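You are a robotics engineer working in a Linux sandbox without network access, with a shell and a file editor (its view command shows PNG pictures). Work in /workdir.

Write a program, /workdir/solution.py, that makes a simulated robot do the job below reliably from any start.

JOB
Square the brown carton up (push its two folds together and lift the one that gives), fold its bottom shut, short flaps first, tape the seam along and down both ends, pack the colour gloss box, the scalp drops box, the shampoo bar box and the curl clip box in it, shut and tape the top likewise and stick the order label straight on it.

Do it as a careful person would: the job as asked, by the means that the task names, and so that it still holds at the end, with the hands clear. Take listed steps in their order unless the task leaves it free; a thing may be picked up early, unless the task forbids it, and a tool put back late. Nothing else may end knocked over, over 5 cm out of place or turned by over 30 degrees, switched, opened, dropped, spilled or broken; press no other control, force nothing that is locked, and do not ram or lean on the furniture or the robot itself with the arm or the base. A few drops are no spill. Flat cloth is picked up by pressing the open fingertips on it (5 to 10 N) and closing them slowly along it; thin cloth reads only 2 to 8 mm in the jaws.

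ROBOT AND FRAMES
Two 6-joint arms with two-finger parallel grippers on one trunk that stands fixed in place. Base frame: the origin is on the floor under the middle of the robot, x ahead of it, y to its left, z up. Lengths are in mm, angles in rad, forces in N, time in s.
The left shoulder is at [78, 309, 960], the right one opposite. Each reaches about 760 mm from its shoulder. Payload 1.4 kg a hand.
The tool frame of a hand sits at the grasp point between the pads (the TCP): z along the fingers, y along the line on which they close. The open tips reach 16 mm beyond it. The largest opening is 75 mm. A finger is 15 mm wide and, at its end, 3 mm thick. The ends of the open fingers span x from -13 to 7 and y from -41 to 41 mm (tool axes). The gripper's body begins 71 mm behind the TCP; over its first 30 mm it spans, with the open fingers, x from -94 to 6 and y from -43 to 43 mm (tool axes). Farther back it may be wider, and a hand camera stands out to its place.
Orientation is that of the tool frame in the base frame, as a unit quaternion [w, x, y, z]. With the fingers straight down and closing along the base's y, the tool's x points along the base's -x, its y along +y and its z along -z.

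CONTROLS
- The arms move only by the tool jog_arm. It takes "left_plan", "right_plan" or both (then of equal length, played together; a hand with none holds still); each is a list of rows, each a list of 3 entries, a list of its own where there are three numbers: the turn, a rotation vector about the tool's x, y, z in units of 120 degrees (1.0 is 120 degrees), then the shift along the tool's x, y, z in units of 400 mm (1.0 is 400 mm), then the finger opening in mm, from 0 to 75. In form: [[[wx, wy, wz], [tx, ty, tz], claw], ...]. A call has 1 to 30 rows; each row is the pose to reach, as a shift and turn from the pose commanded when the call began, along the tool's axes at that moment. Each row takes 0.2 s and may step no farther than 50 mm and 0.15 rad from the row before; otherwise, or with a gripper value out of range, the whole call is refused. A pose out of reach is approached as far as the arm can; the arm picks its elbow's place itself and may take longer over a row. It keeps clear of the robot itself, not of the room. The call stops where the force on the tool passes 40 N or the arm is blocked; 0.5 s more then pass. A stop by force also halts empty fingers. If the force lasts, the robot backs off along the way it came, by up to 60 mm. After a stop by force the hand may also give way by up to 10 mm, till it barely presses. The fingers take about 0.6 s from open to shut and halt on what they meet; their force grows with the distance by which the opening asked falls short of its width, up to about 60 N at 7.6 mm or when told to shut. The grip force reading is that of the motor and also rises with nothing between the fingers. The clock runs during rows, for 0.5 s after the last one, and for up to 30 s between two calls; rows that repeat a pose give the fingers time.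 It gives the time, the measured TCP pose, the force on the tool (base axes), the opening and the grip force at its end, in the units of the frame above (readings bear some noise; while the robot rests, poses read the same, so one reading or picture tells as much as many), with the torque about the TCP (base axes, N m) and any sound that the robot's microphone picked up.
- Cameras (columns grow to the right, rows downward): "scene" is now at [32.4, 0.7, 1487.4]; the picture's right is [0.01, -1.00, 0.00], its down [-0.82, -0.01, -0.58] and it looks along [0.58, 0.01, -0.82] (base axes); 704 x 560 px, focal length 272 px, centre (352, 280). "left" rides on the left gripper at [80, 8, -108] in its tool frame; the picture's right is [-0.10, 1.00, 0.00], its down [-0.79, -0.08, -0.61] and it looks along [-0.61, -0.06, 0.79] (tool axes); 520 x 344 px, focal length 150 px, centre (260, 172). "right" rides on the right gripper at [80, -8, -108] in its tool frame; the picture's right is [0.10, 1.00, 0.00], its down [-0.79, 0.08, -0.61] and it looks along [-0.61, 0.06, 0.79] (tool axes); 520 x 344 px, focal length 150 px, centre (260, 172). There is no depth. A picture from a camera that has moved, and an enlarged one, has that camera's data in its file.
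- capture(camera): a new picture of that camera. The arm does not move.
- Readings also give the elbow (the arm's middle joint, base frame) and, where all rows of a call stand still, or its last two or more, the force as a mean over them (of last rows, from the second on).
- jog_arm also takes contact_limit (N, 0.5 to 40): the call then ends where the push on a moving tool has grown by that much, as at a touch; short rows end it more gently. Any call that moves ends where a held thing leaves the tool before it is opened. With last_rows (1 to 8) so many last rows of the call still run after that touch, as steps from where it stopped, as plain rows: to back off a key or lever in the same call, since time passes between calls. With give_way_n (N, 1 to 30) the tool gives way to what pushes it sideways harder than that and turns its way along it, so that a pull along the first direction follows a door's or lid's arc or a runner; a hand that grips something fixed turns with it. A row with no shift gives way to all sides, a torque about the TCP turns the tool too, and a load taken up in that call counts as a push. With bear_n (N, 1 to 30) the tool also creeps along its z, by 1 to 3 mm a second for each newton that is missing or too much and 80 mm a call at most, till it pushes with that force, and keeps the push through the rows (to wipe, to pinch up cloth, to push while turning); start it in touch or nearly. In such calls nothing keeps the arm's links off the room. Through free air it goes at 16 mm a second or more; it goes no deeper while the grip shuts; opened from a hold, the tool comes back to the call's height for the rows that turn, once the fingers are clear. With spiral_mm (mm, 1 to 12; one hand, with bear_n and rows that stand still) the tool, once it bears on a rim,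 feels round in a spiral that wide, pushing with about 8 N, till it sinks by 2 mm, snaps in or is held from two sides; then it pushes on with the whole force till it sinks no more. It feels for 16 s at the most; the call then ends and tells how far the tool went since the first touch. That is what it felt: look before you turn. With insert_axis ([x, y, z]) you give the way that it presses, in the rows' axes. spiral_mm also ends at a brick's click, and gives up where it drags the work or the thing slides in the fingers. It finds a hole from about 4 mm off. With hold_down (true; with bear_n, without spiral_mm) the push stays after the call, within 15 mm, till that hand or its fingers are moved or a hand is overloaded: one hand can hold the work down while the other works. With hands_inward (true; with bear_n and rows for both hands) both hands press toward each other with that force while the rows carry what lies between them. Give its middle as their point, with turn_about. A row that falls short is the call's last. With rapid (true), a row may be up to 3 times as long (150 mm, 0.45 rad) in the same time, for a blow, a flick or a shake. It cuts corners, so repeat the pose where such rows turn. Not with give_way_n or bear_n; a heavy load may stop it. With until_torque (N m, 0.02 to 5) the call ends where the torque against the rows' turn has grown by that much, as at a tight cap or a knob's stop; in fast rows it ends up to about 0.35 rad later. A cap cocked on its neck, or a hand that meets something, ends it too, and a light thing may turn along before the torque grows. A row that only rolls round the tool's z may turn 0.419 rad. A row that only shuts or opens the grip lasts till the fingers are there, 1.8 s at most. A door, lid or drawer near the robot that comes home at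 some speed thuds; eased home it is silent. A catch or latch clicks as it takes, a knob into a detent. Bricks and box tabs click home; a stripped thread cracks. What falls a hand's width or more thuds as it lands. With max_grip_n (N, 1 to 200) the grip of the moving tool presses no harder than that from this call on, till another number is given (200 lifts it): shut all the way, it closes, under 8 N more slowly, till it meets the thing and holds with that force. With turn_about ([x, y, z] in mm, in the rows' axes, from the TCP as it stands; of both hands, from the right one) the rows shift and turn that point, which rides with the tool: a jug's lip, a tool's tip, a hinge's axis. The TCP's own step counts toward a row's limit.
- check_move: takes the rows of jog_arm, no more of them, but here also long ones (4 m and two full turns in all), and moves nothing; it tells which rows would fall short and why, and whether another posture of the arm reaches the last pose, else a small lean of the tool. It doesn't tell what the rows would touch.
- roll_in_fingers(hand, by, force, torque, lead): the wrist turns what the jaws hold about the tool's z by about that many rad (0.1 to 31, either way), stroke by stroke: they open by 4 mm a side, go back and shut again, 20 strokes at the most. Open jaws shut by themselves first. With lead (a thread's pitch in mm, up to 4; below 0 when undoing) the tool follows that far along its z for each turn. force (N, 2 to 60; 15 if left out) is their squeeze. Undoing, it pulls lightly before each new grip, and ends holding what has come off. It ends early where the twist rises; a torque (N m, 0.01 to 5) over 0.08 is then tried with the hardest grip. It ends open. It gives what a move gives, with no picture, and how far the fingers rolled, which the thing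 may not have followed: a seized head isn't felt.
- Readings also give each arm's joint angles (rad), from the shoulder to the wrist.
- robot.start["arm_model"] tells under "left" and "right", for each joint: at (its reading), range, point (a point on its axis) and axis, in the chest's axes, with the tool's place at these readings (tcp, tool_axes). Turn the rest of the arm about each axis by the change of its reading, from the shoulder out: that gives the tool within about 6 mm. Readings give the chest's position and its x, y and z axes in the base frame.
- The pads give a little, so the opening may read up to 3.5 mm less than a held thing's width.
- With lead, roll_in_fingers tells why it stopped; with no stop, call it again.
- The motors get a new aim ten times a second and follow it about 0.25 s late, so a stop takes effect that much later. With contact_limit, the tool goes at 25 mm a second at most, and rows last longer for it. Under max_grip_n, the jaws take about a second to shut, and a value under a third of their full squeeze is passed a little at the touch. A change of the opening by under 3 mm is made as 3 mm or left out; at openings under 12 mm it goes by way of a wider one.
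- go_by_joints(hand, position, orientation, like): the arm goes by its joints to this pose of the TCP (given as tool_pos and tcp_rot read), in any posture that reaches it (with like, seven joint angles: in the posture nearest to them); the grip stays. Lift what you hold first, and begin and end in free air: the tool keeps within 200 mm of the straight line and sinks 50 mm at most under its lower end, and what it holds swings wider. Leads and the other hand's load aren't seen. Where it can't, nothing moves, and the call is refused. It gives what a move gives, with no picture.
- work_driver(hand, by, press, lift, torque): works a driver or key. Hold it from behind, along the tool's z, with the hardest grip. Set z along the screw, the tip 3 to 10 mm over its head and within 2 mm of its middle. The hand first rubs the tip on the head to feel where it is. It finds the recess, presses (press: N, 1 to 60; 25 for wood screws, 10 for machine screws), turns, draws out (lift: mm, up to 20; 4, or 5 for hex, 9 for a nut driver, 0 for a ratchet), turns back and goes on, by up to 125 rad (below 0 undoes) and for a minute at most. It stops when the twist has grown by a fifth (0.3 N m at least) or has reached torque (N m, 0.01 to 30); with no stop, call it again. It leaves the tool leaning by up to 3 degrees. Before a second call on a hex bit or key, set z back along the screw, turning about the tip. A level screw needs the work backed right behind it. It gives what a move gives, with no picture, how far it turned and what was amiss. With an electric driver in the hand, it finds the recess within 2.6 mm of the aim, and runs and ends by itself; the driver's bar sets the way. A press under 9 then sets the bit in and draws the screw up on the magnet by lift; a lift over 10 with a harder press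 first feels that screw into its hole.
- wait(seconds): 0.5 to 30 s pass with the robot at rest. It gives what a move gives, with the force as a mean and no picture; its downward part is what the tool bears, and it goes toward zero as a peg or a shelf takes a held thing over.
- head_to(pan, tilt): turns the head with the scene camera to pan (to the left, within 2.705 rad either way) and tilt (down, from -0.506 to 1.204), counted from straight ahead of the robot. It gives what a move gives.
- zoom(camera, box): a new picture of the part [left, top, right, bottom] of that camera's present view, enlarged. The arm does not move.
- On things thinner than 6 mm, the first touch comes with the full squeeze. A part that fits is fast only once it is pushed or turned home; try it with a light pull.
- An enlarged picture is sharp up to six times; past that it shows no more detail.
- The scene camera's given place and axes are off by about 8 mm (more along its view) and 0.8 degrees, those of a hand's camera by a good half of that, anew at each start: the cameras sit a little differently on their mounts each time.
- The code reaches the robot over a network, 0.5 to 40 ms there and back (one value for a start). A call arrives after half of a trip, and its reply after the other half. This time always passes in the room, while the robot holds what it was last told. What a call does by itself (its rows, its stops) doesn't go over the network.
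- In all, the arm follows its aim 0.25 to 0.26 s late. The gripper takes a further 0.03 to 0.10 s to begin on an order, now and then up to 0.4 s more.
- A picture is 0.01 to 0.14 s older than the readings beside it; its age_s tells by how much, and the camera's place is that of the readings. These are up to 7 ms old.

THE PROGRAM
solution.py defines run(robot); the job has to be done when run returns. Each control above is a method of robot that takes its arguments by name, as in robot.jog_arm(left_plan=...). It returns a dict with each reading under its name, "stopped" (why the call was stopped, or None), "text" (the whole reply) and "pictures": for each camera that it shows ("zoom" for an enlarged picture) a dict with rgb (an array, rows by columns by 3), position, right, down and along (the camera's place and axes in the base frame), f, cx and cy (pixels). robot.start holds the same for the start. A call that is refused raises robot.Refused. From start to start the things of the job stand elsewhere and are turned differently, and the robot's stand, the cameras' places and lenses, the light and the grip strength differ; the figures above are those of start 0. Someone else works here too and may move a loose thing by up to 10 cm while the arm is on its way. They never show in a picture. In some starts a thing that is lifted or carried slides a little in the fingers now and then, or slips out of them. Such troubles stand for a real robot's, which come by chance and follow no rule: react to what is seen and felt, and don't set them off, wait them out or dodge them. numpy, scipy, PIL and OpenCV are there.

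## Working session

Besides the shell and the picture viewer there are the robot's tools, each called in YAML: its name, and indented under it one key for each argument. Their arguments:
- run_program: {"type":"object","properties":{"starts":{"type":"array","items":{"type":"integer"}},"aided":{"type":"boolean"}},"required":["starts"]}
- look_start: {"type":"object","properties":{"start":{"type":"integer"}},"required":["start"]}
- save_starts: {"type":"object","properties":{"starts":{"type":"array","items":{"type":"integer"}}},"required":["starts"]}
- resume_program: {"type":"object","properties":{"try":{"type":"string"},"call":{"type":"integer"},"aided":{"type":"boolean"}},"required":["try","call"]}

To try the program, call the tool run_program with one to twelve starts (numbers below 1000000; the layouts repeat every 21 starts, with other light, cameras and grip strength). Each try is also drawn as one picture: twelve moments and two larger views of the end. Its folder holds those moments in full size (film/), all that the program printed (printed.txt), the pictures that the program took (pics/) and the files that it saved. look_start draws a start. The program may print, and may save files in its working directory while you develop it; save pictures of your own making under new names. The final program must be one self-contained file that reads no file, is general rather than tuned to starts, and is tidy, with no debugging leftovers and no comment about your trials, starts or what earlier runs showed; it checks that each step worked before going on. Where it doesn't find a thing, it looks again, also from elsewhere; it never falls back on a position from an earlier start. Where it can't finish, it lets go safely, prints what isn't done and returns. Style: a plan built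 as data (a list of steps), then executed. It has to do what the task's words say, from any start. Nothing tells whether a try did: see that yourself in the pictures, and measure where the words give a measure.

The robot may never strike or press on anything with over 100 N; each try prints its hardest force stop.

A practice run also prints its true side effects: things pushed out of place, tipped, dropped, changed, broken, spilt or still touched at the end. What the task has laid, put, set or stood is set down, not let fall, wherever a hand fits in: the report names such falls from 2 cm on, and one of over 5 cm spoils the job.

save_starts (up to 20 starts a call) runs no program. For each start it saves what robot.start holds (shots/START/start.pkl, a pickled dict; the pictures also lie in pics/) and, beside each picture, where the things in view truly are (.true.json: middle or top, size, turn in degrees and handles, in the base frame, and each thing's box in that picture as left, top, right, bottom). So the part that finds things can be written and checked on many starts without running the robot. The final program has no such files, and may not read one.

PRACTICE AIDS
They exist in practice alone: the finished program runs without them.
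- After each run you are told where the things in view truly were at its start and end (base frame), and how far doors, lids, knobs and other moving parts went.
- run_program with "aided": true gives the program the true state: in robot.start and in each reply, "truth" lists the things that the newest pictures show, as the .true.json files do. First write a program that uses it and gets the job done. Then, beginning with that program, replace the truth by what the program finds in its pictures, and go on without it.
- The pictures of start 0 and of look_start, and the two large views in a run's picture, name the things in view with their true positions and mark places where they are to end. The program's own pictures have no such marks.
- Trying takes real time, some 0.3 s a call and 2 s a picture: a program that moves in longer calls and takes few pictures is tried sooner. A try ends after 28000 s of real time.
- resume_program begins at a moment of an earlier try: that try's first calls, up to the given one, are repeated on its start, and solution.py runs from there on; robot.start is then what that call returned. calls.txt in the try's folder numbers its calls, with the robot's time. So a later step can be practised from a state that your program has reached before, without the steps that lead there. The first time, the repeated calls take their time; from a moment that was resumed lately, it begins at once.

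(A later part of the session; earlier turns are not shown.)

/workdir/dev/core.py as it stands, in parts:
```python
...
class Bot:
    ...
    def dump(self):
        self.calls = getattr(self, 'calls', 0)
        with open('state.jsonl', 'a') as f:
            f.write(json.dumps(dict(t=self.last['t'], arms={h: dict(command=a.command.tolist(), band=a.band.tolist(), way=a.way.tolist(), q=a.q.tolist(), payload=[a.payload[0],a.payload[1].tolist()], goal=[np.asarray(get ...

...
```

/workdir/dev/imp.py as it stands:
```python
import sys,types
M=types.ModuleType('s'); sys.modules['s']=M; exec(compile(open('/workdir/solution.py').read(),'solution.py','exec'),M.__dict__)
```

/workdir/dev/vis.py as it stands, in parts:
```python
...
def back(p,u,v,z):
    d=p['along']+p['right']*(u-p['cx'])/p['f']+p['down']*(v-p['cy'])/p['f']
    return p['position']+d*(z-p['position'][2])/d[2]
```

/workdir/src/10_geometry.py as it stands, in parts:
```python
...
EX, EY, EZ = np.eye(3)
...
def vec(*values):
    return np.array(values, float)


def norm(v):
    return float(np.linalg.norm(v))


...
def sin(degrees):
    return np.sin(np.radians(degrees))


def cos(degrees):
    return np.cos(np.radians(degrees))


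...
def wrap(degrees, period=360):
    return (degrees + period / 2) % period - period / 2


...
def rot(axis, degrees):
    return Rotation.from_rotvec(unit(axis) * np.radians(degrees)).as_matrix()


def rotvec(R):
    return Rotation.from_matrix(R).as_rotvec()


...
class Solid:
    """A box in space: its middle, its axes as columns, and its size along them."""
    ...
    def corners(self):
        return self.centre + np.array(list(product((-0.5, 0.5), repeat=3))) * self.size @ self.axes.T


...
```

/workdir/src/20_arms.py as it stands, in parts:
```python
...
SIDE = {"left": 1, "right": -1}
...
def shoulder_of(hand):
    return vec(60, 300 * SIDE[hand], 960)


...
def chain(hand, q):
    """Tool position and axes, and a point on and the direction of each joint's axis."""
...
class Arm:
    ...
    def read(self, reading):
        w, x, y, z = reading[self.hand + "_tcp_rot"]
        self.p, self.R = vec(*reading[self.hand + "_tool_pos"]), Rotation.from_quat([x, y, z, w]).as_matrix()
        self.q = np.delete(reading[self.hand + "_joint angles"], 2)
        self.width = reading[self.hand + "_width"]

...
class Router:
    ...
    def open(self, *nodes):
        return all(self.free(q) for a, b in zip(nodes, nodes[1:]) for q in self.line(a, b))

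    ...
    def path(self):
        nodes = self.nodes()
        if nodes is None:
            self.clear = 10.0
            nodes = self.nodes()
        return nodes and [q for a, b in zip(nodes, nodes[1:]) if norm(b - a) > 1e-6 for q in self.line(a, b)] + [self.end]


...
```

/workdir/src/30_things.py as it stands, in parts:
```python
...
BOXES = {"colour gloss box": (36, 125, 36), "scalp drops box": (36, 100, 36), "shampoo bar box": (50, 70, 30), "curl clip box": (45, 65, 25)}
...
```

View /workdir/v/a.png

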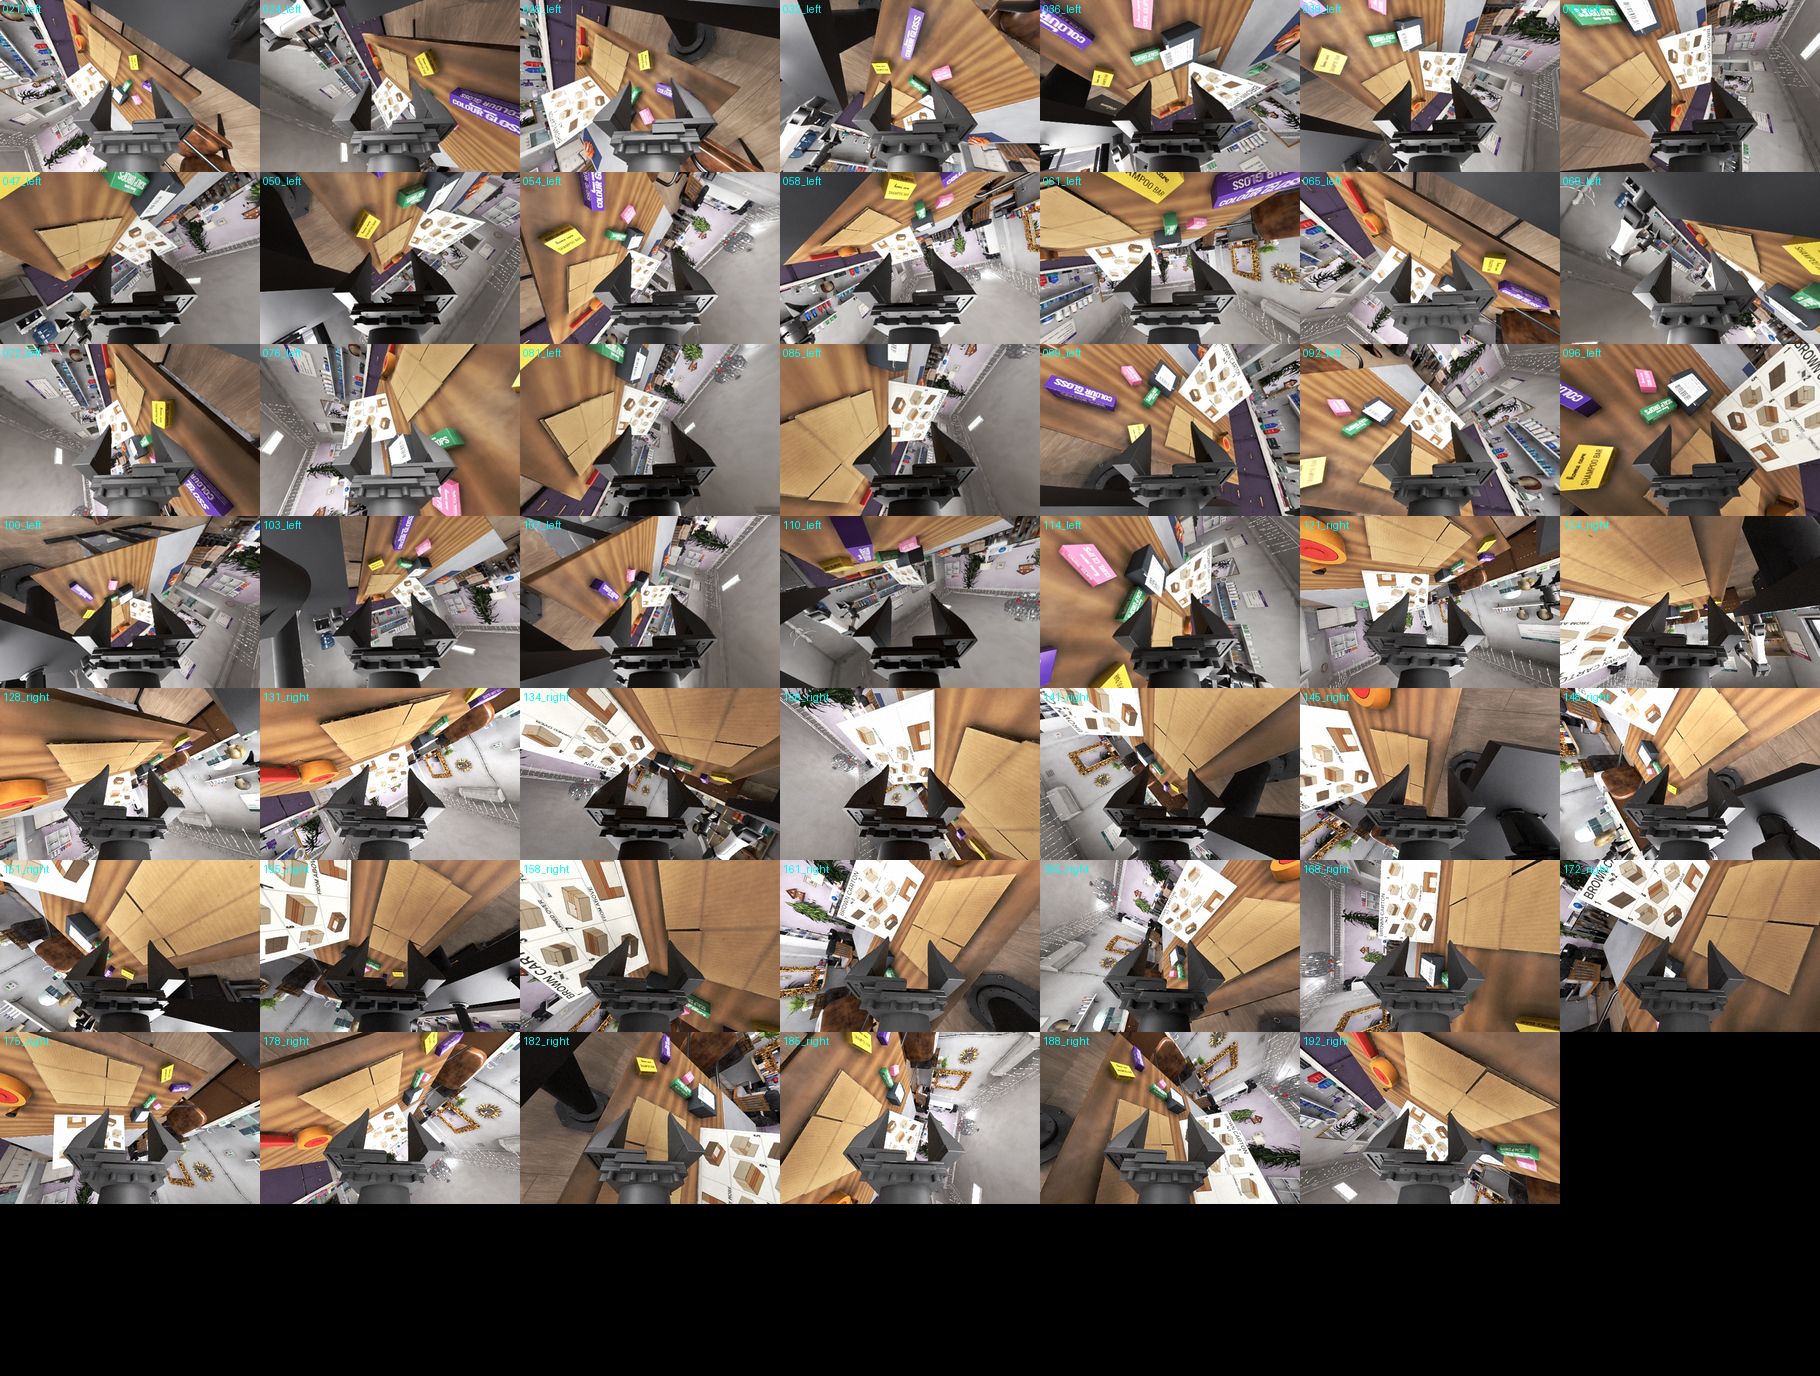

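```bash
cd /workdir; cat > dev/cal.py <<'E'
exec(open('/workdir/dev/imp.py').read())
from s import *
import json,glob,time,pickle,os
from PIL import Image
def load(run):
    d=glob.glob(f'/workdir/runs/{run}*')[0]
    rows=[json.loads(l) for l in open(d+'/truth.jsonl')]
    fs=sorted(glob.glob(d+'/pics/*.png')); fs=[f for f in fs if not os.path.basename(f).startswith('000')]
    out=[]; k=0
    for r in rows:
        want='zoom' if r['call']=='zoom' else r['args']['camera']
        while not fs[k].endswith(want+'.png'): k+=1
        f=fs[k]; k+=1
        j=json.load(open(f[:-4]+'.json'))
        out.append(dict(name=os.path.basename(f)[:-4],cam=r['args']['camera'],rgb=np.array(Image.open(f).convert('RGB')),p=vec(*j['position']),R=np.column_stack([j['right'],j['down'],j['along']]),f=j['f'],c=vec(j['cx'],j['cy']),read=r['read'],truth=r['truth']))
    return out
def features(P):
    g=cv2.cvtColor(P['rgb'],cv2.COLOR_RGB2GRAY); H,W=g.shape; f=P['f']
    mask=np.full((H,W),255,np.uint8)
    if P['cam']!='scene':
        cv2.fillPoly(mask,[np.array([[212,150],[228,150],[228,232],[294,232],[294,146],[312,146],[385,225],[392,275],[335,344],[190,344],[140,285],[140,225]])[:,:]*[1,1] if P['cam']=='left' else np.array([[212,150],[228,150],[228,232],[294,232],[294,146],[312,146],[385,225],[392,275],[335,344],[190,344],[140,285],[140,225]])*[-1,1]+[520,0]],0)
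    F=f*(2.2 if P['cam']!='scene' else 1.0)
    def fwd(uv):
        d=np.column_stack([(uv-P['c'])/f,np.ones(len(uv))]); d/=np.linalg.norm(d,axis=1)[:,None]; return 2*F*d[:,:2]/(1+d[:,2:])
    ext=fwd(vec([0,0],[W,0],[0,H],[W,H],[W/2,0],[W/2,H],[0,H/2],[W,H/2])); lo=ext.min(0); size=(ext.max(0)-lo).astype(int)
    def rays(xy):
        s=(xy+lo)/(2*F); n=(s**2).sum(-1,keepdims=True); return np.concatenate([2*s,1-n],-1)/(1+n)
    d=rays(np.stack(np.meshgrid(np.arange(size[0]),np.arange(size[1])),-1).astype(float))
    uv=(d[...,:2]/d[...,2:]*f+P['c']-0.5).astype(np.float32)
    im=cv2.remap(g,uv,None,cv2.INTER_CUBIC); m=cv2.erode(cv2.remap(mask,uv,None,cv2.INTER_NEAREST),np.ones((9,9),np.uint8))
    kp,de=cv2.SIFT_create(2500,contrastThreshold=0.025,enable_precise_upscale=True).detectAndCompute(im,m)
    de=np.sqrt(de/de.sum(1,keepdims=True))
    P['rays']=rays(np.array([k.pt for k in kp])); P['de']=de; P['size']=np.array([k.size for k in kp])/F
def epi(pa,ra,pb,rb):
    b=pb-pa; b=b/np.linalg.norm(b,axis=-1,keepdims=True); na=np.cross(b,ra); nb=np.cross(b,rb)
    return (na*rb).sum(-1)/np.sqrt((na**2).sum(-1)+(nb**2).sum(-1)+1e-4)
def match(A,B):
    S=A['de']@B['de'].T; i=np.arange(len(S)); j=S.argmax(1); best=S[i,j]; back=S.argmax(0); S[i,j]=-1; sec=S.max(1)
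    ok=(back[j]==i)&(2-2*best<0.6*(2-2*sec))&(best>0.88)
    return i[ok],j[ok]
if __name__=='__main__':
    Ps=[P for P in load('031') if not P['name'].endswith('scene')]
    t=time.time()
    for P in Ps: features(P)
    print([len(P['de']) for P in Ps],time.time()-t)
    M=[]
    for a,A in enumerate(Ps):
        for b,B in enumerate(Ps[:a]):
            if norm(A['p']-B['p'])<60: continue
            i,j=match(A,B)
            e=epi(A['p'],A['rays'][i]@A['R'].T,B['p'],B['rays'][j]@B['R'].T); ok=np.abs(e)<0.13
            if ok.sum()>=8: M+= [(a,b,x,y) for x,y in zip(i[ok],j[ok])]
    M=np.array(M); print(len(M),time.time()-t); print([(P['name'],int(((M[:,0]==a)|(M[:,1]==a)).sum())) for a,P in enumerate(Ps)])
    pickle.dump((Ps,M),open('/tmp/cal.pkl','wb'))
E
python3 dev/cal.py
```

```text
[859, 1034, 1016, 916, 818, 491, 1862, 1779, 1461, 1355, 1907, 1899, 1963, 1919, 1685, 1825, 1912, 1924, 1890, 1623, 1746, 1824, 1913, 1598, 1849, 2154, 1572, 1897, 1896, 1832, 2096, 1893, 1708, 1441, 1573, 1863, 1808, 1699, 1571, 1494, 1698, 1073, 1596, 1453, 1921, 2048, 1933, 1838, 1560, 1739, 1688, 1786, 1992, 1784] 8.88689112663269
54642 28.67659640312195
[('008_zoom', 1557), ('011_zoom', 1893), ('014_zoom', 1631), ('015_zoom', 597), ('016_zoom', 1491), ('017_zoom', 273), ('021_left', 2612), ('024_left', 2250), ('028_left', 2223), ('032_left', 751), ('036_left', 1667), ('039_left', 3186), ('043_left', 4101), ('047_left', 2992), ('050_left', 2825), ('054_left', 2124), ('058_left', 2145), ('061_left', 2201), ('065_left', 1849), ('069_left', 1065), ('072_left', 2225), ('076_left', 3499), ('081_left', 3069), ('085_left', 2991), ('089_left', 3435), ('092_left', 3761), ('096_left', 2236), ('100_left', 1603), ('103_left', 2435), ('107_left', 1926), ('110_left', 1514), ('114_left', 2752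), ('121_right', 2009), ('124_right', 1031), ('128_right', 891), ('131_right', 1430), ('134_right', 1793), ('138_right', 1198), ('141_right', 1663), ('145_right', 1902), ('148_right', 1305), ('151_right', 553), ('155_right', 1381), ('158_right', 1084), ('161_right', 2939), ('165_right', 2925), ('168_right', 3224), ('172_right', 2311), ('175_right', 1398), ('178_right', 1994), ('182_right', 1528), ('185_right', 1777), ('188_right', 2066), ('192_right', 2003)]
```

```bash
cd /workdir && cat > dev/cal2.py <<'E'
exec(open('/workdir/dev/cal.py').read().split("if __name__")[0])
from scipy import sparse
Ps,M=pickle.load(open('/tmp/cal.pkl','rb'))
a,b=M[:,0],M[:,1]
ra=np.array([Ps[k]['rays'][i] for k,i in zip(a,M[:,2])]); rb=np.array([Ps[k]['rays'][i] for k,i in zip(b,M[:,3])])
def solve(poses,n,prior,scales=(0.06,0.03,0.015,0.008,0.004,0.002,0.002,0.0015,0.0015,0.0015),x=None):
    x=np.zeros(n) if x is None else x
    for sc in scales:
        p,R=poses(x)
        G=np.zeros((len(p),6,n))
        for k in range(n):
            d=np.zeros(n); d[k]=1e-4; p2,R2=poses(x+d)
            G[:,:3,k]=(p2-p)/1e-4; G[:,3:,k]=Rotation.from_matrix(R2@R.transpose(0,2,1)).as_rotvec()/1e-4
        wa=np.einsum('nij,nj->ni',R[a],ra); wb=np.einsum('nij,nj->ni',R[b],rb)
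        e=epi(p[a],wa,p[b],wb); J=np.zeros((len(e),12))
        for k,ax in enumerate(np.eye(3)):
            J[:,k]=(epi(p[a]+1e-3*ax,wa,p[b],wb)-e)/1e-3; J[:,6+k]=-J[:,k]
            J[:,3+k]=(epi(p[a],wa+1e-6*np.cross(ax,wa),p[b],wb)-e)/1e-6
            J[:,9+k]=(epi(p[a],wa,p[b],wb+1e-6*np.cross(ax,wb))-e)/1e-6
        w=1/(1+(e/sc)**2)/sc/3
        cols=np.concatenate([6*a[:,None]+np.arange(6),6*b[:,None]+np.arange(6)],1)
        Js=sparse.csr_matrix(((J*w[:,None]).ravel(),cols.ravel(),np.arange(0,12*len(e)+1,12)),shape=(len(e),6*len(p)))
        G=G.reshape(-1,n); H=G.T@(Js.T@Js).toarray()@G+np.diag(prior**-2.); g=G.T@(Js.T@(e*w))+x/prior**2
        x=x-np.linalg.solve(H,g)
    print('median |e| mrad',np.median(np.abs(e))*1000,'inl',(np.abs(e)<0.003).mean())
    return x,np.sqrt(np.diag(np.linalg.inv(H)))
def rv(v): return Rotation.from_rotvec(v).as_matrix()
p0=np.array([P['p'] for P in Ps]); R0=np.array([P['R'] for P in Ps])
Q=[np.delete(P['read'][P['cam']+'_joint angles'],2) if P['cam']!='scene' else None for P in Ps]
def free(x):
    x=x.reshape(-1,6); return p0+x[:,:3],rv(x[:,3:])@R0
if __name__=='__main__':
    x,sd=solve(free,6*len(Ps),np.tile([15,15,15,.06,.06,.06],len(Ps)))
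    pickle.dump(free(x),open('/tmp/free.pkl','wb'))
    for P,v,s in zip(Ps,x.reshape(-1,6),sd.reshape(-1,6)): print(P['name'],v[:3],np.degrees(v[3:]))
E
time python3 dev/cal2.py
```

```text
median |e| mrad 0.9762816665777846 inl 0.7558837524248746
008_zoom [13.7  1.5 -1.2] [ 0.7  0.8 -1.2]
011_zoom [14.3 -1.1 -2. ] [ 0.6  0.4 -1.1]
014_zoom [11.6  1.3 -3.9] [ 0.6  0.5 -1.2]
015_zoom [10.8  2.7 -3.1] [ 0.5  0.5 -1.3]
016_zoom [ 8.5 -1.  -5.9] [ 0.7  0.3 -1. ]
017_zoom [ 7.1 -3.2 -4. ] [ 0.9  0.2 -1.1]
021_left [-7.6  7.6 -9.3] [ 2.5 -3.9 -1.9]
024_left [-4.8  2.1 -8.6] [ 1.3 -4.6 -1.3]
028_left [-11.5   2.8 -15.7] [ 1.5 -4.6 -2.6]
032_left [ 1.3  1.7 -6.4] [ 1.  -3.5 -1.9]
036_left [ 2.  -4.6  2.5] [ 0.6 -3.8 -1. ]
039_left [-3.2 -4.9  7.5] [-0.9 -3.1 -0.3]
043_left [-11.4  -4.7   5.2] [-2.4 -1.9  0.1]
047_left [-4.4 -6.3  6.2] [-1.  -3.  -0.5]
050_left [-4.3 -4.1  7.9] [-1.3 -3.6 -0.4]
054_left [-5.1 -1.3  2.5] [-2.3 -2.4 -0.4]
058_left [-8.6 -7.7  3.8] [-3.4 -1.4 -1.1]
061_left [-3.9 -5.6  1.3] [-2.2 -2.8 -1.2]
065_left [-11.9  -8.4   0.5] [-3.4 -3.1 -1.1]
069_left [-10.1  -7.8   2.3] [-2.2 -3.7 -0.6]
072_left [-8.3 -0.8 -3.4] [ 0.5 -4.8 -0.7]
076_left [-11.3  -6.6  -5.8] [ 0.3 -4.8 -0.1]
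081_left [-12.2  -3.    4.6] [-2.7 -1.1  0.3]
085_left [-13.3  -5.9   2.7] [-2.3 -1.8  0.1]
089_left [-14.9   0.2   5. ] [-2.9 -2.  -0.1]
092_left [-18.6  -0.    6.7] [-2.7 -1.7  0.3]
096_left [-15.7  -4.7  -0.8] [-1.8 -2.8 -0.9]
100_left [ 5.6  7.8 14.2] [ 4.  -2.6 -0.9]
103_left [ 2.3 12.5  9.6] [ 4.3 -3.5 -1.5]
107_left [ 3.2 11.2 17.1] [ 4.9 -1.3 -0.1]
110_left [ 5.5 13.4  7.1] [ 4.8 -2.1 -0.7]
114_left [-11.    0.2  12.4] [-0.8 -3.4  0.7]
121_right [-0.8  1.2 -0.3] [ 0.   2.7 -0.3]
124_right [-1. -1. -2.] [-1.2  2.3  0.2]
128_right [ 0.1  4.2 -0.6] [-0.3  2.6  0.4]
131_right [ 1.1  5.1 -1. ] [ 0.3  2.6 -0.2]
134_right [ 0.4 -1.3 -7.6] [-0.7  2.8 -1.1]
138_right [  5.1  -1.2 -12.7] [-0.   2.9 -1. ]
141_right [ 2.1 -2.5 -8.1] [-1.2  2.4 -1. ]
145_right [ 2.  -1.6 -3.6] [-0.7  2.8  0.4]
148_right [ 5.2 -3.3 -3. ] [-2.3  1.8 -0.4]
151_right [ 5.2 -1.2 -6.2] [-2.4  2.   0.1]
155_right [ 5.3 -1.3 -4.6] [-1.5  2.4  0.7]
158_right [ 6.5 -3.2 -2.9] [-2.4  2.6 -0.1]
161_right [9.1 1.  3.2] [-3.5  0.8 -0.2]
165_right [7.5 2.  3. ] [-3.4  0.8 -1.4]
168_right [9.2 1.9 1.9] [-3.2  1.   0.3]
172_right [10.   3.8  0.1] [-3.1  1.1  0.4]
175_right [ 3.  -0.8  1.5] [-2.3  2.   0.4]
178_right [1.6 2.6 0.5] [-0.9  2.5 -0. ]
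182_right [ 8.2  4.9 -4. ] [-1.4  1.9 -0. ]
185_right [10.1  4.9 -1.3] [-1.2  2.1 -1.2]
188_right [12.6  6.7 -2.1] [-0.5  2.  -1.1]
192_right [ 3.5 -4.3  0.7] [-2.6  2.2 -0.1]
real	0m3.132s
user	0m4.111s
sys	0m0.187s
```

```bash
cd /workdir && cat > dev/cal3.py <<'E'
exec(open('/workdir/dev/cal2.py').read().split("if __name__")[0])
import sys
pf,Rf=pickle.load(open('/tmp/free.pkl','rb'))
wa=np.einsum('nij,nj->ni',Rf[a],ra); wb=np.einsum('nij,nj->ni',Rf[b],rb)
ok=np.abs(epi(pf[a],wa,pf[b],wb))<0.006; ok&=np.random.default_rng(0).random(len(ok))<0.5
a,b,ra,rb=a[ok],b[ok],ra[ok],rb[ok]
cams=np.array([('left','right','scene').index(P['cam']) for P in Ps])
MASS=[(1,2,0.5,1.3),(2,3,0.5,1.0),(3,4,0.5,0.45),(4,None,0.4,0.75)]
def gravity(hand,q):
    tcp,R,pts,ax=chain(hand,q); tau=np.zeros(6)
    for j,(c,m,first) in enumerate((((pts[1]+pts[2])/2,1.3,1),((pts[2]+pts[3])/2,1.0,2),((pts[3]+pts[4])/2,0.45,3),(tcp+R@vec(-40,0,-110),0.75,5))):
        for k in range(first+1): tau[k]+=ax[k]@np.cross((c-pts[k])/1000,-9.81*m*EZ)
    return tau
TAU=[None if q is None else gravity(P['cam'],q) for P,q in zip(Ps,Q)]
def fit(terms):
    spec={}
    for h in SIDE:
        spec[h+' off']=np.full(6,.04); spec[h+' mount']=vec(3,3,3,.006,.006,.006)
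        if 'gain' in terms: spec[h+' gain']=np.full(6,.02)
        if 'sag' in terms: spec[h+' sag']=np.full(6,.02)
        if 'play' in terms: spec[h+' play']=np.full(6,.01)
        if 'base' in terms: spec[h+' base']=vec(3,3,3,.01,.01,.01)
        if 'tool' in terms: spec[h+' tool']=np.full(3,.05)
    spec['scene']=vec(6,6,8,.012,.012,.012)
    if 'lens' in terms:
        for c in range(3): spec[f'lens{c}']=vec(.02,.01,.01,.02)
    prior=np.concatenate(list(spec.values())); cut=np.cumsum([len(v) for v in spec.values()])[:-1]
    def poses(X):
        p,R=p0.copy(),R0.copy()
        for k,P in enumerate(Ps):
            h=P['cam']
            if h=='scene': p[k]+=R0[k]@X[h][:3]; R[k]=R0[k]@rv(X[h][3:]); continue
            t,T=chain(h,Q[k])[:2]; q=Q[k]+X[h+' off']
            if 'gain' in terms: q=q+X[h+' gain']*(Q[k]-vec(0,.5,1.5,0,1.57,0))
            if 'sag' in terms: q=q+X[h+' sag']*TAU[k]
            if 'play' in terms: q=q+X[h+' play']*np.tanh(TAU[k]/0.05)
            t2,T2=chain(h,q)[:2]
            if 'tool' in terms: T2=T2@rv(X[h+' tool'])
            if 'base' in terms: B=rv(X[h+' base'][3:]); t2=shoulder_of(h)+B@(t2-shoulder_of(h))+X[h+' base'][:3]; T2=B@T2
            p[k]=t2+T2@(T.T@(p0[k]-t)+X[h+' mount'][:3]); R[k]=T2@rv(X[h+' mount'][3:])@T.T@R0[k]
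        return p,R
    def res(x):
        X=dict(zip(spec,np.split(x,cut))); p,R=poses(X); w=[]
        for idx,r in ((a,ra),(b,rb)):
            if 'lens' in terms:
                L=np.array([X[f'lens{c}'] for c in range(3)])[cams[idx]]; u=r[:,:2]/r[:,2:]
                u=u*(1+L[:,:1]+L[:,3:]*(u**2).sum(1,keepdims=True))+L[:,1:3]; r=np.column_stack([u,np.ones(len(u))]); r/=np.linalg.norm(r,axis=1)[:,None]
            w.append(np.einsum('nij,nj->ni',R[idx],r))
        return epi(p[a],w[0],p[b],w[1])
    x=np.zeros(len(prior))
    for sc in (.05,.02,.01,.005,.003,.003,.002):
        e=res(x); J=np.column_stack([(res(x+d*1e-3)-e)/1e-3 for d in np.diag(prior)]); w=1/np.sqrt(1+(e/sc)**2)/sc/4
        J*=w[:,None]; x-=prior*np.linalg.solve(J.T@J+np.eye(len(x)),J.T@(e*w)+x/prior)
    X=dict(zip(spec,np.split(x,cut))); p,R=poses(X)
    d=(p-pf)[cams<2]; r=np.degrees(Rotation.from_matrix(R@Rf.transpose(0,2,1)).as_rotvec())[cams<2]
    print(terms,'median mrad %.2f'%(np.median(np.abs(res(x)))*1000),'vs free: sd',d.std(0),r.std(0).round(2).tolist())
    return X
for t in sys.argv[1:]:
    X=fit(t.strip('!').split(','))
    if t.endswith('!'):
        for k,v in X.items(): print('  ',k,(np.r_[v[:3],np.degrees(v[3:])] if k.endswith(('mount','scene','base')) else v*100 if 'lens' in k or 'gain' in k else np.degrees(v)).round(2).tolist())
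E
time python3 dev/cal3.py 'none!' lens sag sag,play sag,gain sag,play,lens 'sag,play,gain,lens,base,tool!'
```

```text
Traceback (most recent call last):
  File "/workdir/dev/cal3.py", line 1, in <module>
    exec(open('/workdir/dev/cal2.py').read().split("if __name__")[0])
    ~~~~^^^^^^^^^^^^^^^^^^^^^^^^^^^^^^^^^^^^^^^^^^^^^^^^^^^^^^^^^^^^^
  File "<string>", line 1
    exec(open('/workdir/dev/cal.py').read().split("
                                                  ^
SyntaxError: unterminated string literal (detected at line 1)

real	0m0.071s
user	0m0.058s
sys	0m0.004s
```

```bash
cd /workdir && sed -i '1s/.*/exec(open("\/workdir\/dev\/cal2.py").read().split("\\nif __name__")[0])/' dev/cal3.py && time python3 dev/cal3.py 'none!' lens sag sag,play sag,gain sag,play,lens 'sag,play,gain,lens,base,tool!'
```

```text
['none'] median mrad 2.07 vs free: sd [9.5 4.9 2.5] [0.23, 0.21, 0.22]
   left off [3.23, 0.36, -0.37, -4.57, 1.61, -0.67]
   left mount [0.48, -0.01, 2.66, 0.57, 0.33, 0.03]
   right off [-2.13, 0.37, -0.35, 2.27, 1.34, -0.93]
   right mount [0.79, 2.85, 2.18, 0.18, 0.09, -0.1]
   scene [-0.92, -5.4, 19.67, -0.23, 1.55, 2.46]
['lens'] median mrad 2.02 vs free: sd [9.2 5.5 2. ] [0.22, 0.24, 0.25]
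['sag'] median mrad 1.77 vs free: sd [8.4 5.  1.8] [0.2, 0.16, 0.2]
['sag', 'play'] median mrad 1.67 vs free: sd [9.  5.  1.9] [0.2, 0.15, 0.2]
['sag', 'gain'] median mrad 1.68 vs free: sd [9.1 4.9 1.8] [0.21, 0.17, 0.18]
['sag', 'play', 'lens'] median mrad 1.64 vs free: sd [9.1 5.5 1.8] [0.19, 0.18, 0.22]
['sag', 'play', 'gain', 'lens', 'base', 'tool'] median mrad 1.42 vs free: sd [4.4 4.3 2.8] [0.13, 0.14, 0.19]
   left off [1.99, -1.83, 0.71, -4.66, 1.62, 0.08]
   left mount [-0.92, -1.25, 4.87, 0.02, 0.07, 0.04]
   left gain [-0.04, -1.98, 0.12, 0.51, -0.37, 0.0]
   left sag [0.0, 0.23, -0.2, 0.74, 0.99, 0.05]
   left play [0.0, 0.18, 0.04, -0.07, -0.12, -0.06]
   left base [-6.61, -0.94, -0.29, -0.35, -0.1, -0.12]
   left tool [0.54, 0.32, 0.78]
   right off [-1.06, 0.18, 0.25, 1.75, 1.28, -0.08]
   right mount [-0.01, 1.12, 0.98, -0.02, 0.02, -0.03]
   right gain [0.1, -0.25, 0.4, 0.63, 0.11, 0.25]
   right sag [0.0, 0.09, -0.08, 0.65, 0.88, 0.09]
   right play [0.0, 0.02, 0.02, 0.23, 0.06, 0.61]
   right base [6.25, 0.72, 0.11, -0.08, -0.77, -0.07]
   right tool [0.09, 0.04, -0.91]
   scene [-2.11, -3.71, 2.75, -0.06, 0.98, 1.63]
   lens0 [0.33, 0.14, -0.15, 0.05]
   lens1 [-0.02, 0.01, -0.2, 0.2]
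   lens2 [-1.7, 0.04, 0.14, -1.09]
real	0m39.325s
user	0m43.695s
sys	0m0.314s
```

```bash
cd /workdir && cat > /tmp/p.py <<'E'
exec(open("/workdir/dev/cal2.py").read().split("\nif __name__")[0])
pf,Rf=pickle.load(open('/tmp/free.pkl','rb'))
D=[]
for k,P in enumerate(Ps):
    if Q[k] is None: continue
    t,T=chain(P['cam'],Q[k])[:2]
    D.append(np.r_[T.T@(p0[k]-t),vec(*P['read'][P['cam']+'_tool_pos'])-t])
D=np.array(D); print(D[:26].mean(0),D[:26].std(0),D[26:].mean(0),D[26:].std(0))
obs=[]
for k,P in enumerate(Ps):
    H,W=P['rgb'].shape[:2]
    for t in P['truth']:
        if t['name'] in BOXES and 'box' in t and t['box'][0]>0 and t['box'][1]>0 and t['box'][2]<W-1 and t['box'][3]<H-1:
            obs.append((k,Solid(vec(*t['centre']),rot(EZ,t['yaw']),vec(*t['size'])).corners(),vec(*t['box'])))
def bb(k,X,p,R):
    d=(X-p[k])@R[k]; u=d[:,:2]/d[:,2:]*Ps[k]['f']+Ps[k]['c']; return np.r_[u.min(0),u.max(0)]
for k,X,box in obs[:4]+obs[20:28]: print(Ps[k]['name'],box,bb(k,X,p0,R0)-box,bb(k,X,pf,Rf)-box)
def tr(x): B=rv(x[3:6]/500); return (pf-vec(450,0,760))@B.T*(1+x[6]/500)+vec(450,0,760)+x[:3],B@Rf
def res(x):
    p,R=tr(x); return np.concatenate([(bb(k,X,p,R)-box+x[7:11])*150/Ps[k]['f'] for k,X,box in obs])
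s=optimize.least_squares(res,np.zeros(11),loss='cauchy',f_scale=0.7); print(s.x,np.median(np.abs(s.fun)))
p,R=tr(s.x); pickle.dump((p,R),open('/tmp/true.pkl','wb'))
for k,P in enumerate(Ps):
    if Q[k] is None: print(P['name'],p[k]-p0[k],np.degrees(rotvec(R[k]@R0[k].T))); continue
    t,T=chain(P['cam'],Q[k])[:2]; dR=R[k]@R0[k].T
    if k%2: print(P['name'],Q[k].round(1),'tcp err',p[k]+dR@(t-p0[k])-t,np.degrees(rotvec(dR)))
E
python3 /tmp/p.py
```

```text
[  80.     7.9 -108.8   -0.1   -0.     0. ] [0.4 0.5 0.3 0.2 0.2 0.3] [  79.7   -7.6 -107.8   -0.     0.    -0. ] [0.3 0.3 0.3 0.2 0.3 0.4]Traceback (most recent call last):
  File "/tmp/p.py", line 21, in <module>
    s=optimize.least_squares(res,np.zeros(11),loss='cauchy',f_scale=0.7); print(s.x,np.median(np.abs(s.fun)))
    return func(*args, **kwargs)
    vector_fun = VectorFunction(
        fun_wrapped,
    ...<6 lines>...
        workers=workers
    )
    self._update_fun()
    ~~~~~~~~~~~~~~~~^^
    self.f = self.fun_wrapped(xp_copy(self.x))
             ~~~~~~~~~~~~~~~~^^^^^^^^^^^^^^^^^
    return np.atleast_1d(self.fun(x))
                         ~~~~~~~~^^^
    return self.f(x, *self.args, **self.kwargs)
           ~~~~~~^^^^^^^^^^^^^^^^^^^^^^^^^^^^^^
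  File "/tmp/p.py", line 20, in res
    p,R=tr(x); return np.concatenate([(bb(k,X,p,R)-box+x[7:11])*150/Ps[k]['f'] for k,X,box in obs])
                      ~~~~~~~~~~~~~~^^^^^^^^^^^^^^^^^^^^^^^^^^^^^^^^^^^^^^^^^^^^^^^^^^^^^^^^^^^^^^^
ValueError: need at least one array to concatenate
```

```bash
cd /workdir && python3 - <<'E'
import json
for l in list(open('/workdir/runs/031_start12/truth.jsonl'))[5:14:4]:
    d=json.loads(l); print(d['call'],d['args'],json.dumps(d['truth'])[:700])
E
ls runs/031_start12/pics | head -30; cat runs/031_start12/pics/021_left.json
```

```text
capture {'camera': 'scene'} [{"name": "brown carton", "centre": [440.0, -145.0, 742.0], "size": [220.0, 96.0, 4.0], "yaw": -90.0, "tilt": 0, "foot_top_z": [740.0, 743.0]}, {"name": "colour gloss box", "centre": [359.0, 245.0, 758.0], "size": [36.0, 125.0, 36.0], "yaw": 14.0, "tilt": 0, "foot_top_z": [740.0, 776.0]}, {"name": "brown carton inside", "top": [398.0, -145.0, 818.0], "size": [208.0, 138.0], "yaw": -90.0}, {"name": "scalp drops box", "centre": [491.0, 96.0, 758.0], "size": [36.0, 100.0, 36.0], "yaw": 84.0, "tilt": 0, "foot_top_z": [740.0, 776.0]}, {"name": "shampoo bar box", "centre": [310.0, 81.0, 755.0], "size": [50.0, 70.0, 30.0], "yaw": -53.0, "tilt": 0, "foot_top_z": [740.0, 770.0]}, {"name": "curl clip 
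zoom {'camera': 'scene', 'box': [296, 226, 507, 394]} [{"name": "brown carton", "centre": [440.0, -145.0, 742.0], "size": [220.0, 96.0, 4.0], "yaw": -90.0, "tilt": 0, "foot_top_z": [740.0, 743.0]}, {"name": "colour gloss box", "centre": [359.0, 245.0, 758.0], "size": [36.0, 125.0, 36.0], "yaw": 14.0, "tilt": 0, "foot_top_z": [740.0, 776.0]}, {"name": "brown carton inside", "top": [398.0, -145.0, 818.0], "size": [208.0, 138.0], "yaw": -90.0}, {"name": "scalp drops box", "centre": [491.0, 96.0, 758.0], "size": [36.0, 100.0, 36.0], "yaw": 84.0, "tilt": 0, "foot_top_z": [740.0, 776.0]}, {"name": "shampoo bar box", "centre": [310.0, 81.0, 755.0], "size": [50.0, 70.0, 30.0], "yaw": -53.0, "tilt": 0, "foot_top_z": [740.0, 770.0]}, {"name": "curl clip 
capture {'camera': 'left'} [{"name": "brown carton", "centre": [440.0, -145.0, 742.0], "size": [220.0, 96.0, 4.0], "yaw": -90.0, "tilt": 0, "foot_top_z": [740.0, 743.0]}, {"name": "colour gloss box", "centre": [359.0, 245.0, 758.0], "size": [36.0, 125.0, 36.0], "yaw": 14.0, "tilt": 0, "foot_top_z": [740.0, 776.0]}, {"name": "brown carton inside", "top": [398.0, -145.0, 818.0], "size": [208.0, 138.0], "yaw": -90.0}, {"name": "scalp drops box", "centre": [491.0, 96.0, 758.0], "size": [36.0, 100.0, 36.0], "yaw": 84.0, "tilt": 0, "foot_top_z": [740.0, 776.0]}, {"name": "shampoo bar box", "centre": [310.0, 81.0, 755.0], "size": [50.0, 70.0, 30.0], "yaw": -53.0, "tilt": 0, "foot_top_z": [740.0, 770.0]}, {"name": "curl clip 
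000_left.json
000_left.png
000_right.json
000_right.png
000_scene.json
000_scene.png
004_scene.json
004_scene.png
007_scene.json
007_scene.png
008_zoom.json
008_zoom.png
010_scene.json
010_scene.png
011_zoom.json
011_zoom.png
013_scene.json
013_scene.png
014_zoom.json
014_zoom.png
015_zoom.json
015_zoom.png
016_zoom.json
016_zoom.png
017_zoom.json
017_zoom.png
021_left.json
021_left.png
024_left.json
024_left.png
{"position": [121.5, 257.7, 1085.5], "right": [-0.3678, 0.6524, -0.6625], "down": [0.6369, 0.6958, 0.3317], "along": [0.6774, -0.3, -0.6715], "f": 150.1, "cx": 260.0, "cy": 172.0, "age_s": 0.016}
```

```bash
cd /workdir && python3 - <<'E'
s=open('/tmp/p.py').read()
i=s.index('obs=[]'); j=s.index('def bb')
s=s[:i]+'''obs=[]
HUE={'colour gloss box':(133,12),'scalp drops box':(72,14),'shampoo bar box':(26,4),'curl clip box':(168,9)}
for k,P in enumerate(Ps):
    H,W=P['rgb'].shape[:2]; hsv=cv2.cvtColor(cv2.resize(P['rgb'],None,fx=3,fy=3,interpolation=cv2.INTER_CUBIC),cv2.COLOR_RGB2HSV).astype(int)
    for t in P['truth']:
        if t['name'] in BOXES:
            X=Solid(vec(*t['centre']),rot(EZ,t['yaw']),vec(*t['size'])).corners(); d=(X-pf[k])@Rf[k]
            if d[:,2].min()<30: continue
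            u=d[:,:2]/d[:,2:]*P['f']+P['c']
            if u.min()<12 or u[:,0].max()>W-12 or u[:,1].max()>H-12: continue
            h,w=HUE[t['name']]; m=(np.abs(wrap(hsv[...,0]-h,180))<=w)&(hsv[...,1]>(150 if h==26 else 70))&(hsv[...,2]>30)
            l,n=ndimage.label(ndimage.binary_opening(m,iterations=2)); lo,hi=(u.min(0)*3).astype(int),(u.max(0)*3).astype(int)
            c=np.bincount(l[lo[1]:hi[1],lo[0]:hi[0]].ravel()); c[0]=0
            if c.max()<200: continue
            y,x=np.nonzero(l==c.argmax()); obs.append((k,X,vec(x.min(),y.min(),x.max()+1,y.max()+1)/3))
print(len(obs))
'''+s[j:]
s=s.replace("+x[7:11])","+x[7]*vec(1,1,-1,-1))").replace("np.zeros(11)","np.zeros(8)").replace("obs[:4]+obs[20:28]","obs[:0]")
open('/tmp/p.py','w').write(s)
E
python3 /tmp/p.py
```

```text
[  80.     7.9 -108.8   -0.1   -0.     0. ] [0.4 0.5 0.3 0.2 0.2 0.3] [  79.7   -7.6 -107.8   -0.     0.    -0. ] [0.3 0.3 0.3 0.2 0.3 0.4]
113
[-1.6 -0.9  4.4 -7.  -5.1  3.  -7.6  1.5] 1.244339744285376
008_zoom [ 10.9   8.2 -12.1] [-0.1  0.2 -0.8]
011_zoom [ 11.6   6.4 -12.5] [-0.2 -0.2 -0.8]
014_zoom [  8.9   8.2 -14.6] [-0.2 -0.1 -0.9]
015_zoom [  8.1   9.6 -13.8] [-0.3 -0.1 -0.9]
016_zoom [  5.9   5.9 -16.6] [-0.1 -0.3 -0.7]
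017_zoom [  4.5   3.8 -14.7] [ 0.1 -0.4 -0.8]
024_left [ 0.  -0.   2.5  0.5  0.5  0.1] tcp err [-3.9 -2.7 -6.2] [ 0.6 -5.2 -0.9]
032_left [ 0.2  0.5  1.4  1.3  1.3 -0.8] tcp err [ 0.5 -1.7 -9.4] [ 0.2 -4.1 -1.6]
039_left [ 0.7  0.   1.7  0.7  1.8 -1.1] tcp err [-4.5 -6.   9.3] [-1.7 -3.7  0. ]
047_left [ 0.7  0.2  2.4 -0.4  1.7 -0.5] tcp err [-6.4 -9.  13.5] [-1.8 -3.6 -0.1]
054_left [ 0.9 -0.3  2.4  0.4  2.4 -0.4] tcp err [-5.5 -5.8  6.1] [-3.1 -3.  -0.1]
061_left [ 0.8  0.2  2.4 -0.1  2.2  0.5] tcp err [ -3.7 -10.3   9. ] [-3.  -3.4 -0.9]
069_left [ 0.7  0.   2.8 -0.7  0.8  0.6] tcp err [ -9.8 -10.5  11.2] [-3.  -4.3 -0.2]
076_left [ 0.1  0.8  1.9 -0.3  0.4  1.4] tcp err [-8.6 -7.8  2.3] [-0.5 -5.4  0.3]
085_left [ 1.   0.7  1.9 -0.6  2.4 -1. ] tcp err [-13.9  -6.2  12.2] [-3.1 -2.4  0.5]
092_left [ 1.2  0.5  1.7 -0.1  2.7 -1.9] tcp err [-17.9   0.1  10.6] [-3.5 -2.3  0.6]
100_left [-0.4  0.   1.6  1.1  1.1 -1.8] tcp err [0.7 7.1 1.5] [ 3.2 -3.2 -0.5]
107_left [-0.8 -0.6  2.9  0.1  0.5 -1.9] tcp err [0.7 5.9 3.3] [ 4.1 -1.9  0.3]
114_left [ 0.5  0.6  2.5 -1.2  1.6 -1.8] tcp err [-9.4 -2.6 17.2] [-1.6 -3.9  1. ]
124_right [-0.1  0.2  2.3  0.5  0.9 -1.1] tcp err [-1.4  3.4 -0.9] [-2.   1.8  0.5]
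131_right [-0.7 -0.3  2.7  0.3  0.6 -0.4] tcp err [ 4.6 10.  -1.4] [-0.5  2.   0.1]
138_right [-0.3  0.4  2.3 -0.8  1.  -1.3] tcp err [ 5.5  6.3 -8.3] [-0.8  2.3 -0.7]
145_right [-0.2 -0.6  2.7  0.7  1.6 -1.7] tcp err [-1.3  4.1 -2.1] [-1.5  2.3  0.8]
151_right [ 0.3  0.2  2.1  0.4  1.4 -1.8] tcp err [-0.3 -0.3 -5.8] [-3.2  1.4  0.4]
158_right [ 0.4  0.7  1.6  0.4  1.9 -0.9] tcp err [ 0.9 -2.6 -3.4] [-3.2  2.   0.2]
165_right [ 1.1 -0.5  2.9 -0.6  2.7 -1.8] tcp err [ 8.9  2.4 -1.9] [-4.2  0.1 -1.1]
172_right [ 0.9  1.2  0.8  1.2  2.6 -0.7] tcp err [ 5.8 -0.3  1. ] [-3.9  0.5  0.7]
178_right [-0.2 -0.5  2.5  0.7  0.9  0.2] tcp err [ 1.9  6.7 -3.2] [-1.7  1.9  0.3]
185_right [ 0.1 -0.6  2.8 -0.2  0.8  1.3] tcp err [10.6  5.6 -6. ] [-2.   1.5 -0.9]
192_right [0.6 0.  2.2 0.6 2.2 0.3] tcp err [ 3.1 -3.2  0.2] [-3.4  1.7  0.2]
```

```bash
cd /workdir && cat > dev/cal4.py <<'E'
exec(open("/workdir/dev/cal2.py").read().split("\nif __name__")[0])
src=open('/workdir/dev/cal3.py').read(); exec(src[src.index('def gravity'):src.index('def fit')])
import sys
pf,Rf=pickle.load(open('/tmp/free.pkl','rb'))
def fit(hand,terms,show=False):
    ks=[k for k,P in enumerate(Ps) if P['cam']==hand]
    spec=dict(off=np.full(6,.05),mount=vec(3,3,3,.006,.006,.006),base=vec(20,20,20,.03,.03,.03,.03))
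    for t in terms: spec[t]=np.full(6,.03) if t!='shift' else np.full(3,10.)
    prior=np.concatenate(list(spec.values())); cut=np.cumsum([len(v) for v in spec.values()])[:-1]
    def res(x,raw=False):
        X=dict(zip(spec,np.split(x*prior,cut))); out=[]
        for k in ks:
            t,T=chain(hand,Q[k])[:2]; q=Q[k]+X['off']; q0=Q[k]-vec(0,.5,1.5,0,1.57,0)
            F=dict(gain=q0,sag=TAU[k],play=np.tanh(TAU[k]/0.05),sin=np.sin(q0),cos=np.cos(q0)-1,sin2=np.sin(2*q0),cos2=np.cos(2*q0),dirn=np.sign(Q[k]-Q[k-1]) if Q[k-1] is not None else 0*q)
            for n in terms:
                if n in F: q=q+X[n]*F[n]
            t2,T2=chain(hand,q)[:2]
            p=t2+T2@(T.T@(p0[k]-t)+X['mount'][:3]); R=T2@rv(X['mount'][3:])@T.T@R0[k]
            B=rv(X['base'][3:6]); p=shoulder_of(hand)+B@(p-shoulder_of(hand))*(1+X['base'][6])+X['base'][:3]; R=B@R
            out.append(np.r_[p-pf[k],np.degrees(rotvec(R@Rf[k].T))*10])
        return np.array(out) if raw else np.r_[np.ravel(out),x]
    s=optimize.least_squares(res,np.zeros(len(prior)),loss='soft_l1',f_scale=1.5); r=res(s.x,True)
    print(hand,terms,'cost %.0f'%s.cost,'rms mm',np.sqrt((r[:,:3]**2).mean(0)),'0.1deg',np.sqrt((r[:,3:]**2).mean(0)))
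    if show:
        for k,v in zip(spec,np.split(s.x*prior,cut)): print('  ',k,(np.r_[v[:3],np.degrees(v[3:])] if k in('mount','base') else np.degrees(v)).round(2).tolist())
for hand in SIDE:
    for t in sys.argv[1:]: fit(hand,[x for x in t.strip('!').split(',') if x],t.endswith('!'))
E
time python3 dev/cal4.py '!' 'sag!' play gain dirn sin,cos sag,play sag,gain sag,dirn 'sag,play,gain,dirn!'
```

```text
left [] cost 114 rms mm [1.4 0.8 0.6] 0.1deg [2.  2.  1.9]
   off [0.88, -0.17, 0.02, -4.49, 1.62, -0.7]
   mount [-1.42, -0.31, 5.34, 0.53, 0.33, 0.01]
   base [-17.47, 8.85, 6.2, 0.24, 0.78, -0.31, 0.8]
left ['sag'] cost 84 rms mm [1.4 0.8 0.5] 0.1deg [1.5 1.4 1.5]
   off [0.92, -0.29, -0.09, -4.67, 1.62, -0.63]
   mount [-1.14, -0.19, 5.13, 0.53, 0.42, 0.01]
   base [-16.86, 8.58, 5.98, 0.08, 0.51, -0.33, 0.79]
   sag [0.0, 0.04, 0.05, 0.43, 0.91, 1.26]
left ['play'] cost 94 rms mm [1.4 0.8 0.6] 0.1deg [1.7 1.4 1.7]
left ['gain'] cost 91 rms mm [1.4 0.8 0.6] 0.1deg [1.6 1.5 1.5]
left ['dirn'] cost 87 rms mm [1.3 0.7 0.6] 0.1deg [1.7 1.7 1.1]
left ['sin', 'cos'] cost 84 rms mm [1.4 0.7 0.6] 0.1deg [1.5 1.3 1.6]
left ['sag', 'play'] cost 76 rms mm [1.4 0.8 0.5] 0.1deg [1.4 1.1 1.5]
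left ['sag', 'gain'] cost 82 rms mm [1.4 0.8 0.5] 0.1deg [1.5 1.3 1.5]
left ['sag', 'dirn'] cost 51 rms mm [1.3 0.6 0.5] 0.1deg [1.2 1.  0.7]
left ['sag', 'play', 'gain', 'dirn'] cost 45 rms mm [1.2 0.6 0.4] 0.1deg [1.1 0.9 0.6]
   off [0.95, -0.66, -0.15, -4.62, 1.6, -0.6]
   mount [-1.05, -0.16, 5.27, 0.54, 0.45, 0.01]
   base [-16.91, 8.68, 5.73, 0.04, 0.4, -0.34, 0.72]
   sag [0.0, 0.1, 0.02, 0.55, 1.37, 0.02]
   play [0.0, 0.14, -0.05, -0.05, 0.02, 0.12]
   gain [-0.04, -0.27, 0.12, 0.07, 0.1, 0.06]
   dirn [-0.15, -0.03, -0.01, -0.07, -0.08, -0.11]
right [] cost 86 rms mm [0.7 0.9 0.6] 0.1deg [1.7 1.5 2. ]
   off [-0.15, 0.53, -0.08, 2.16, 1.39, -0.83]
   mount [-0.62, 2.0, 2.72, 0.01, 0.04, -0.06]
   base [3.78, 1.09, 0.83, 0.23, 0.16, -0.05, 0.8]
right ['sag'] cost 56 rms mm [0.5 0.8 0.2] 0.1deg [0.9 0.8 2. ]
   off [-0.12, 0.56, -0.11, 2.07, 1.4, -0.84]
   mount [-0.5, 1.79, 2.86, 0.02, 0.11, -0.06]
   base [4.38, 1.1, 0.85, 0.37, -0.23, -0.04, 0.77]
   sag [0.0, 0.04, 0.03, 0.51, 1.11, 3.17]
right ['play'] cost 66 rms mm [0.6 0.9 0.4] 0.1deg [1.  1.1 2.1]
right ['gain'] cost 69 rms mm [0.6 0.9 0.5] 0.1deg [1.1 1.1 2.1]
right ['dirn'] cost 45 rms mm [0.5 0.5 0.6] 0.1deg [1.2 1.2 1.3]
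right ['sin', 'cos'] cost 59 rms mm [0.7 0.8 0.4] 0.1deg [1.  0.6 2.1]
right ['sag', 'play'] cost 49 rms mm [0.5 0.8 0.3] 0.1deg [0.7 0.6 2. ]
right ['sag', 'gain'] cost 54 rms mm [0.5 0.8 0.4] 0.1deg [0.8 0.6 2. ]
right ['sag', 'dirn'] cost 22 rms mm [0.3 0.3 0.2] 0.1deg [0.7 0.7 1.2]
right ['sag', 'play', 'gain', 'dirn'] cost 14 rms mm [0.3 0.3 0.2] 0.1deg [0.4 0.4 1.1]
   off [-0.17, 0.32, -0.07, 2.04, 1.32, -0.85]
   mount [-0.36, 1.75, 3.06, 0.01, 0.13, -0.06]
   base [4.33, 1.22, 0.52, 0.31, -0.29, -0.06, 0.75]
   sag [0.0, 0.07, 0.0, 0.45, 0.79, 0.03]
   play [0.0, 0.03, -0.03, 0.18, 0.09, 0.07]
   gain [0.08, -0.14, 0.01, 0.04, 0.04, -0.0]
   dirn [-0.18, -0.04, -0.03, -0.03, -0.09, -0.06]
real	0m44.567s
user	0m46.657s
sys	0m0.140s
```

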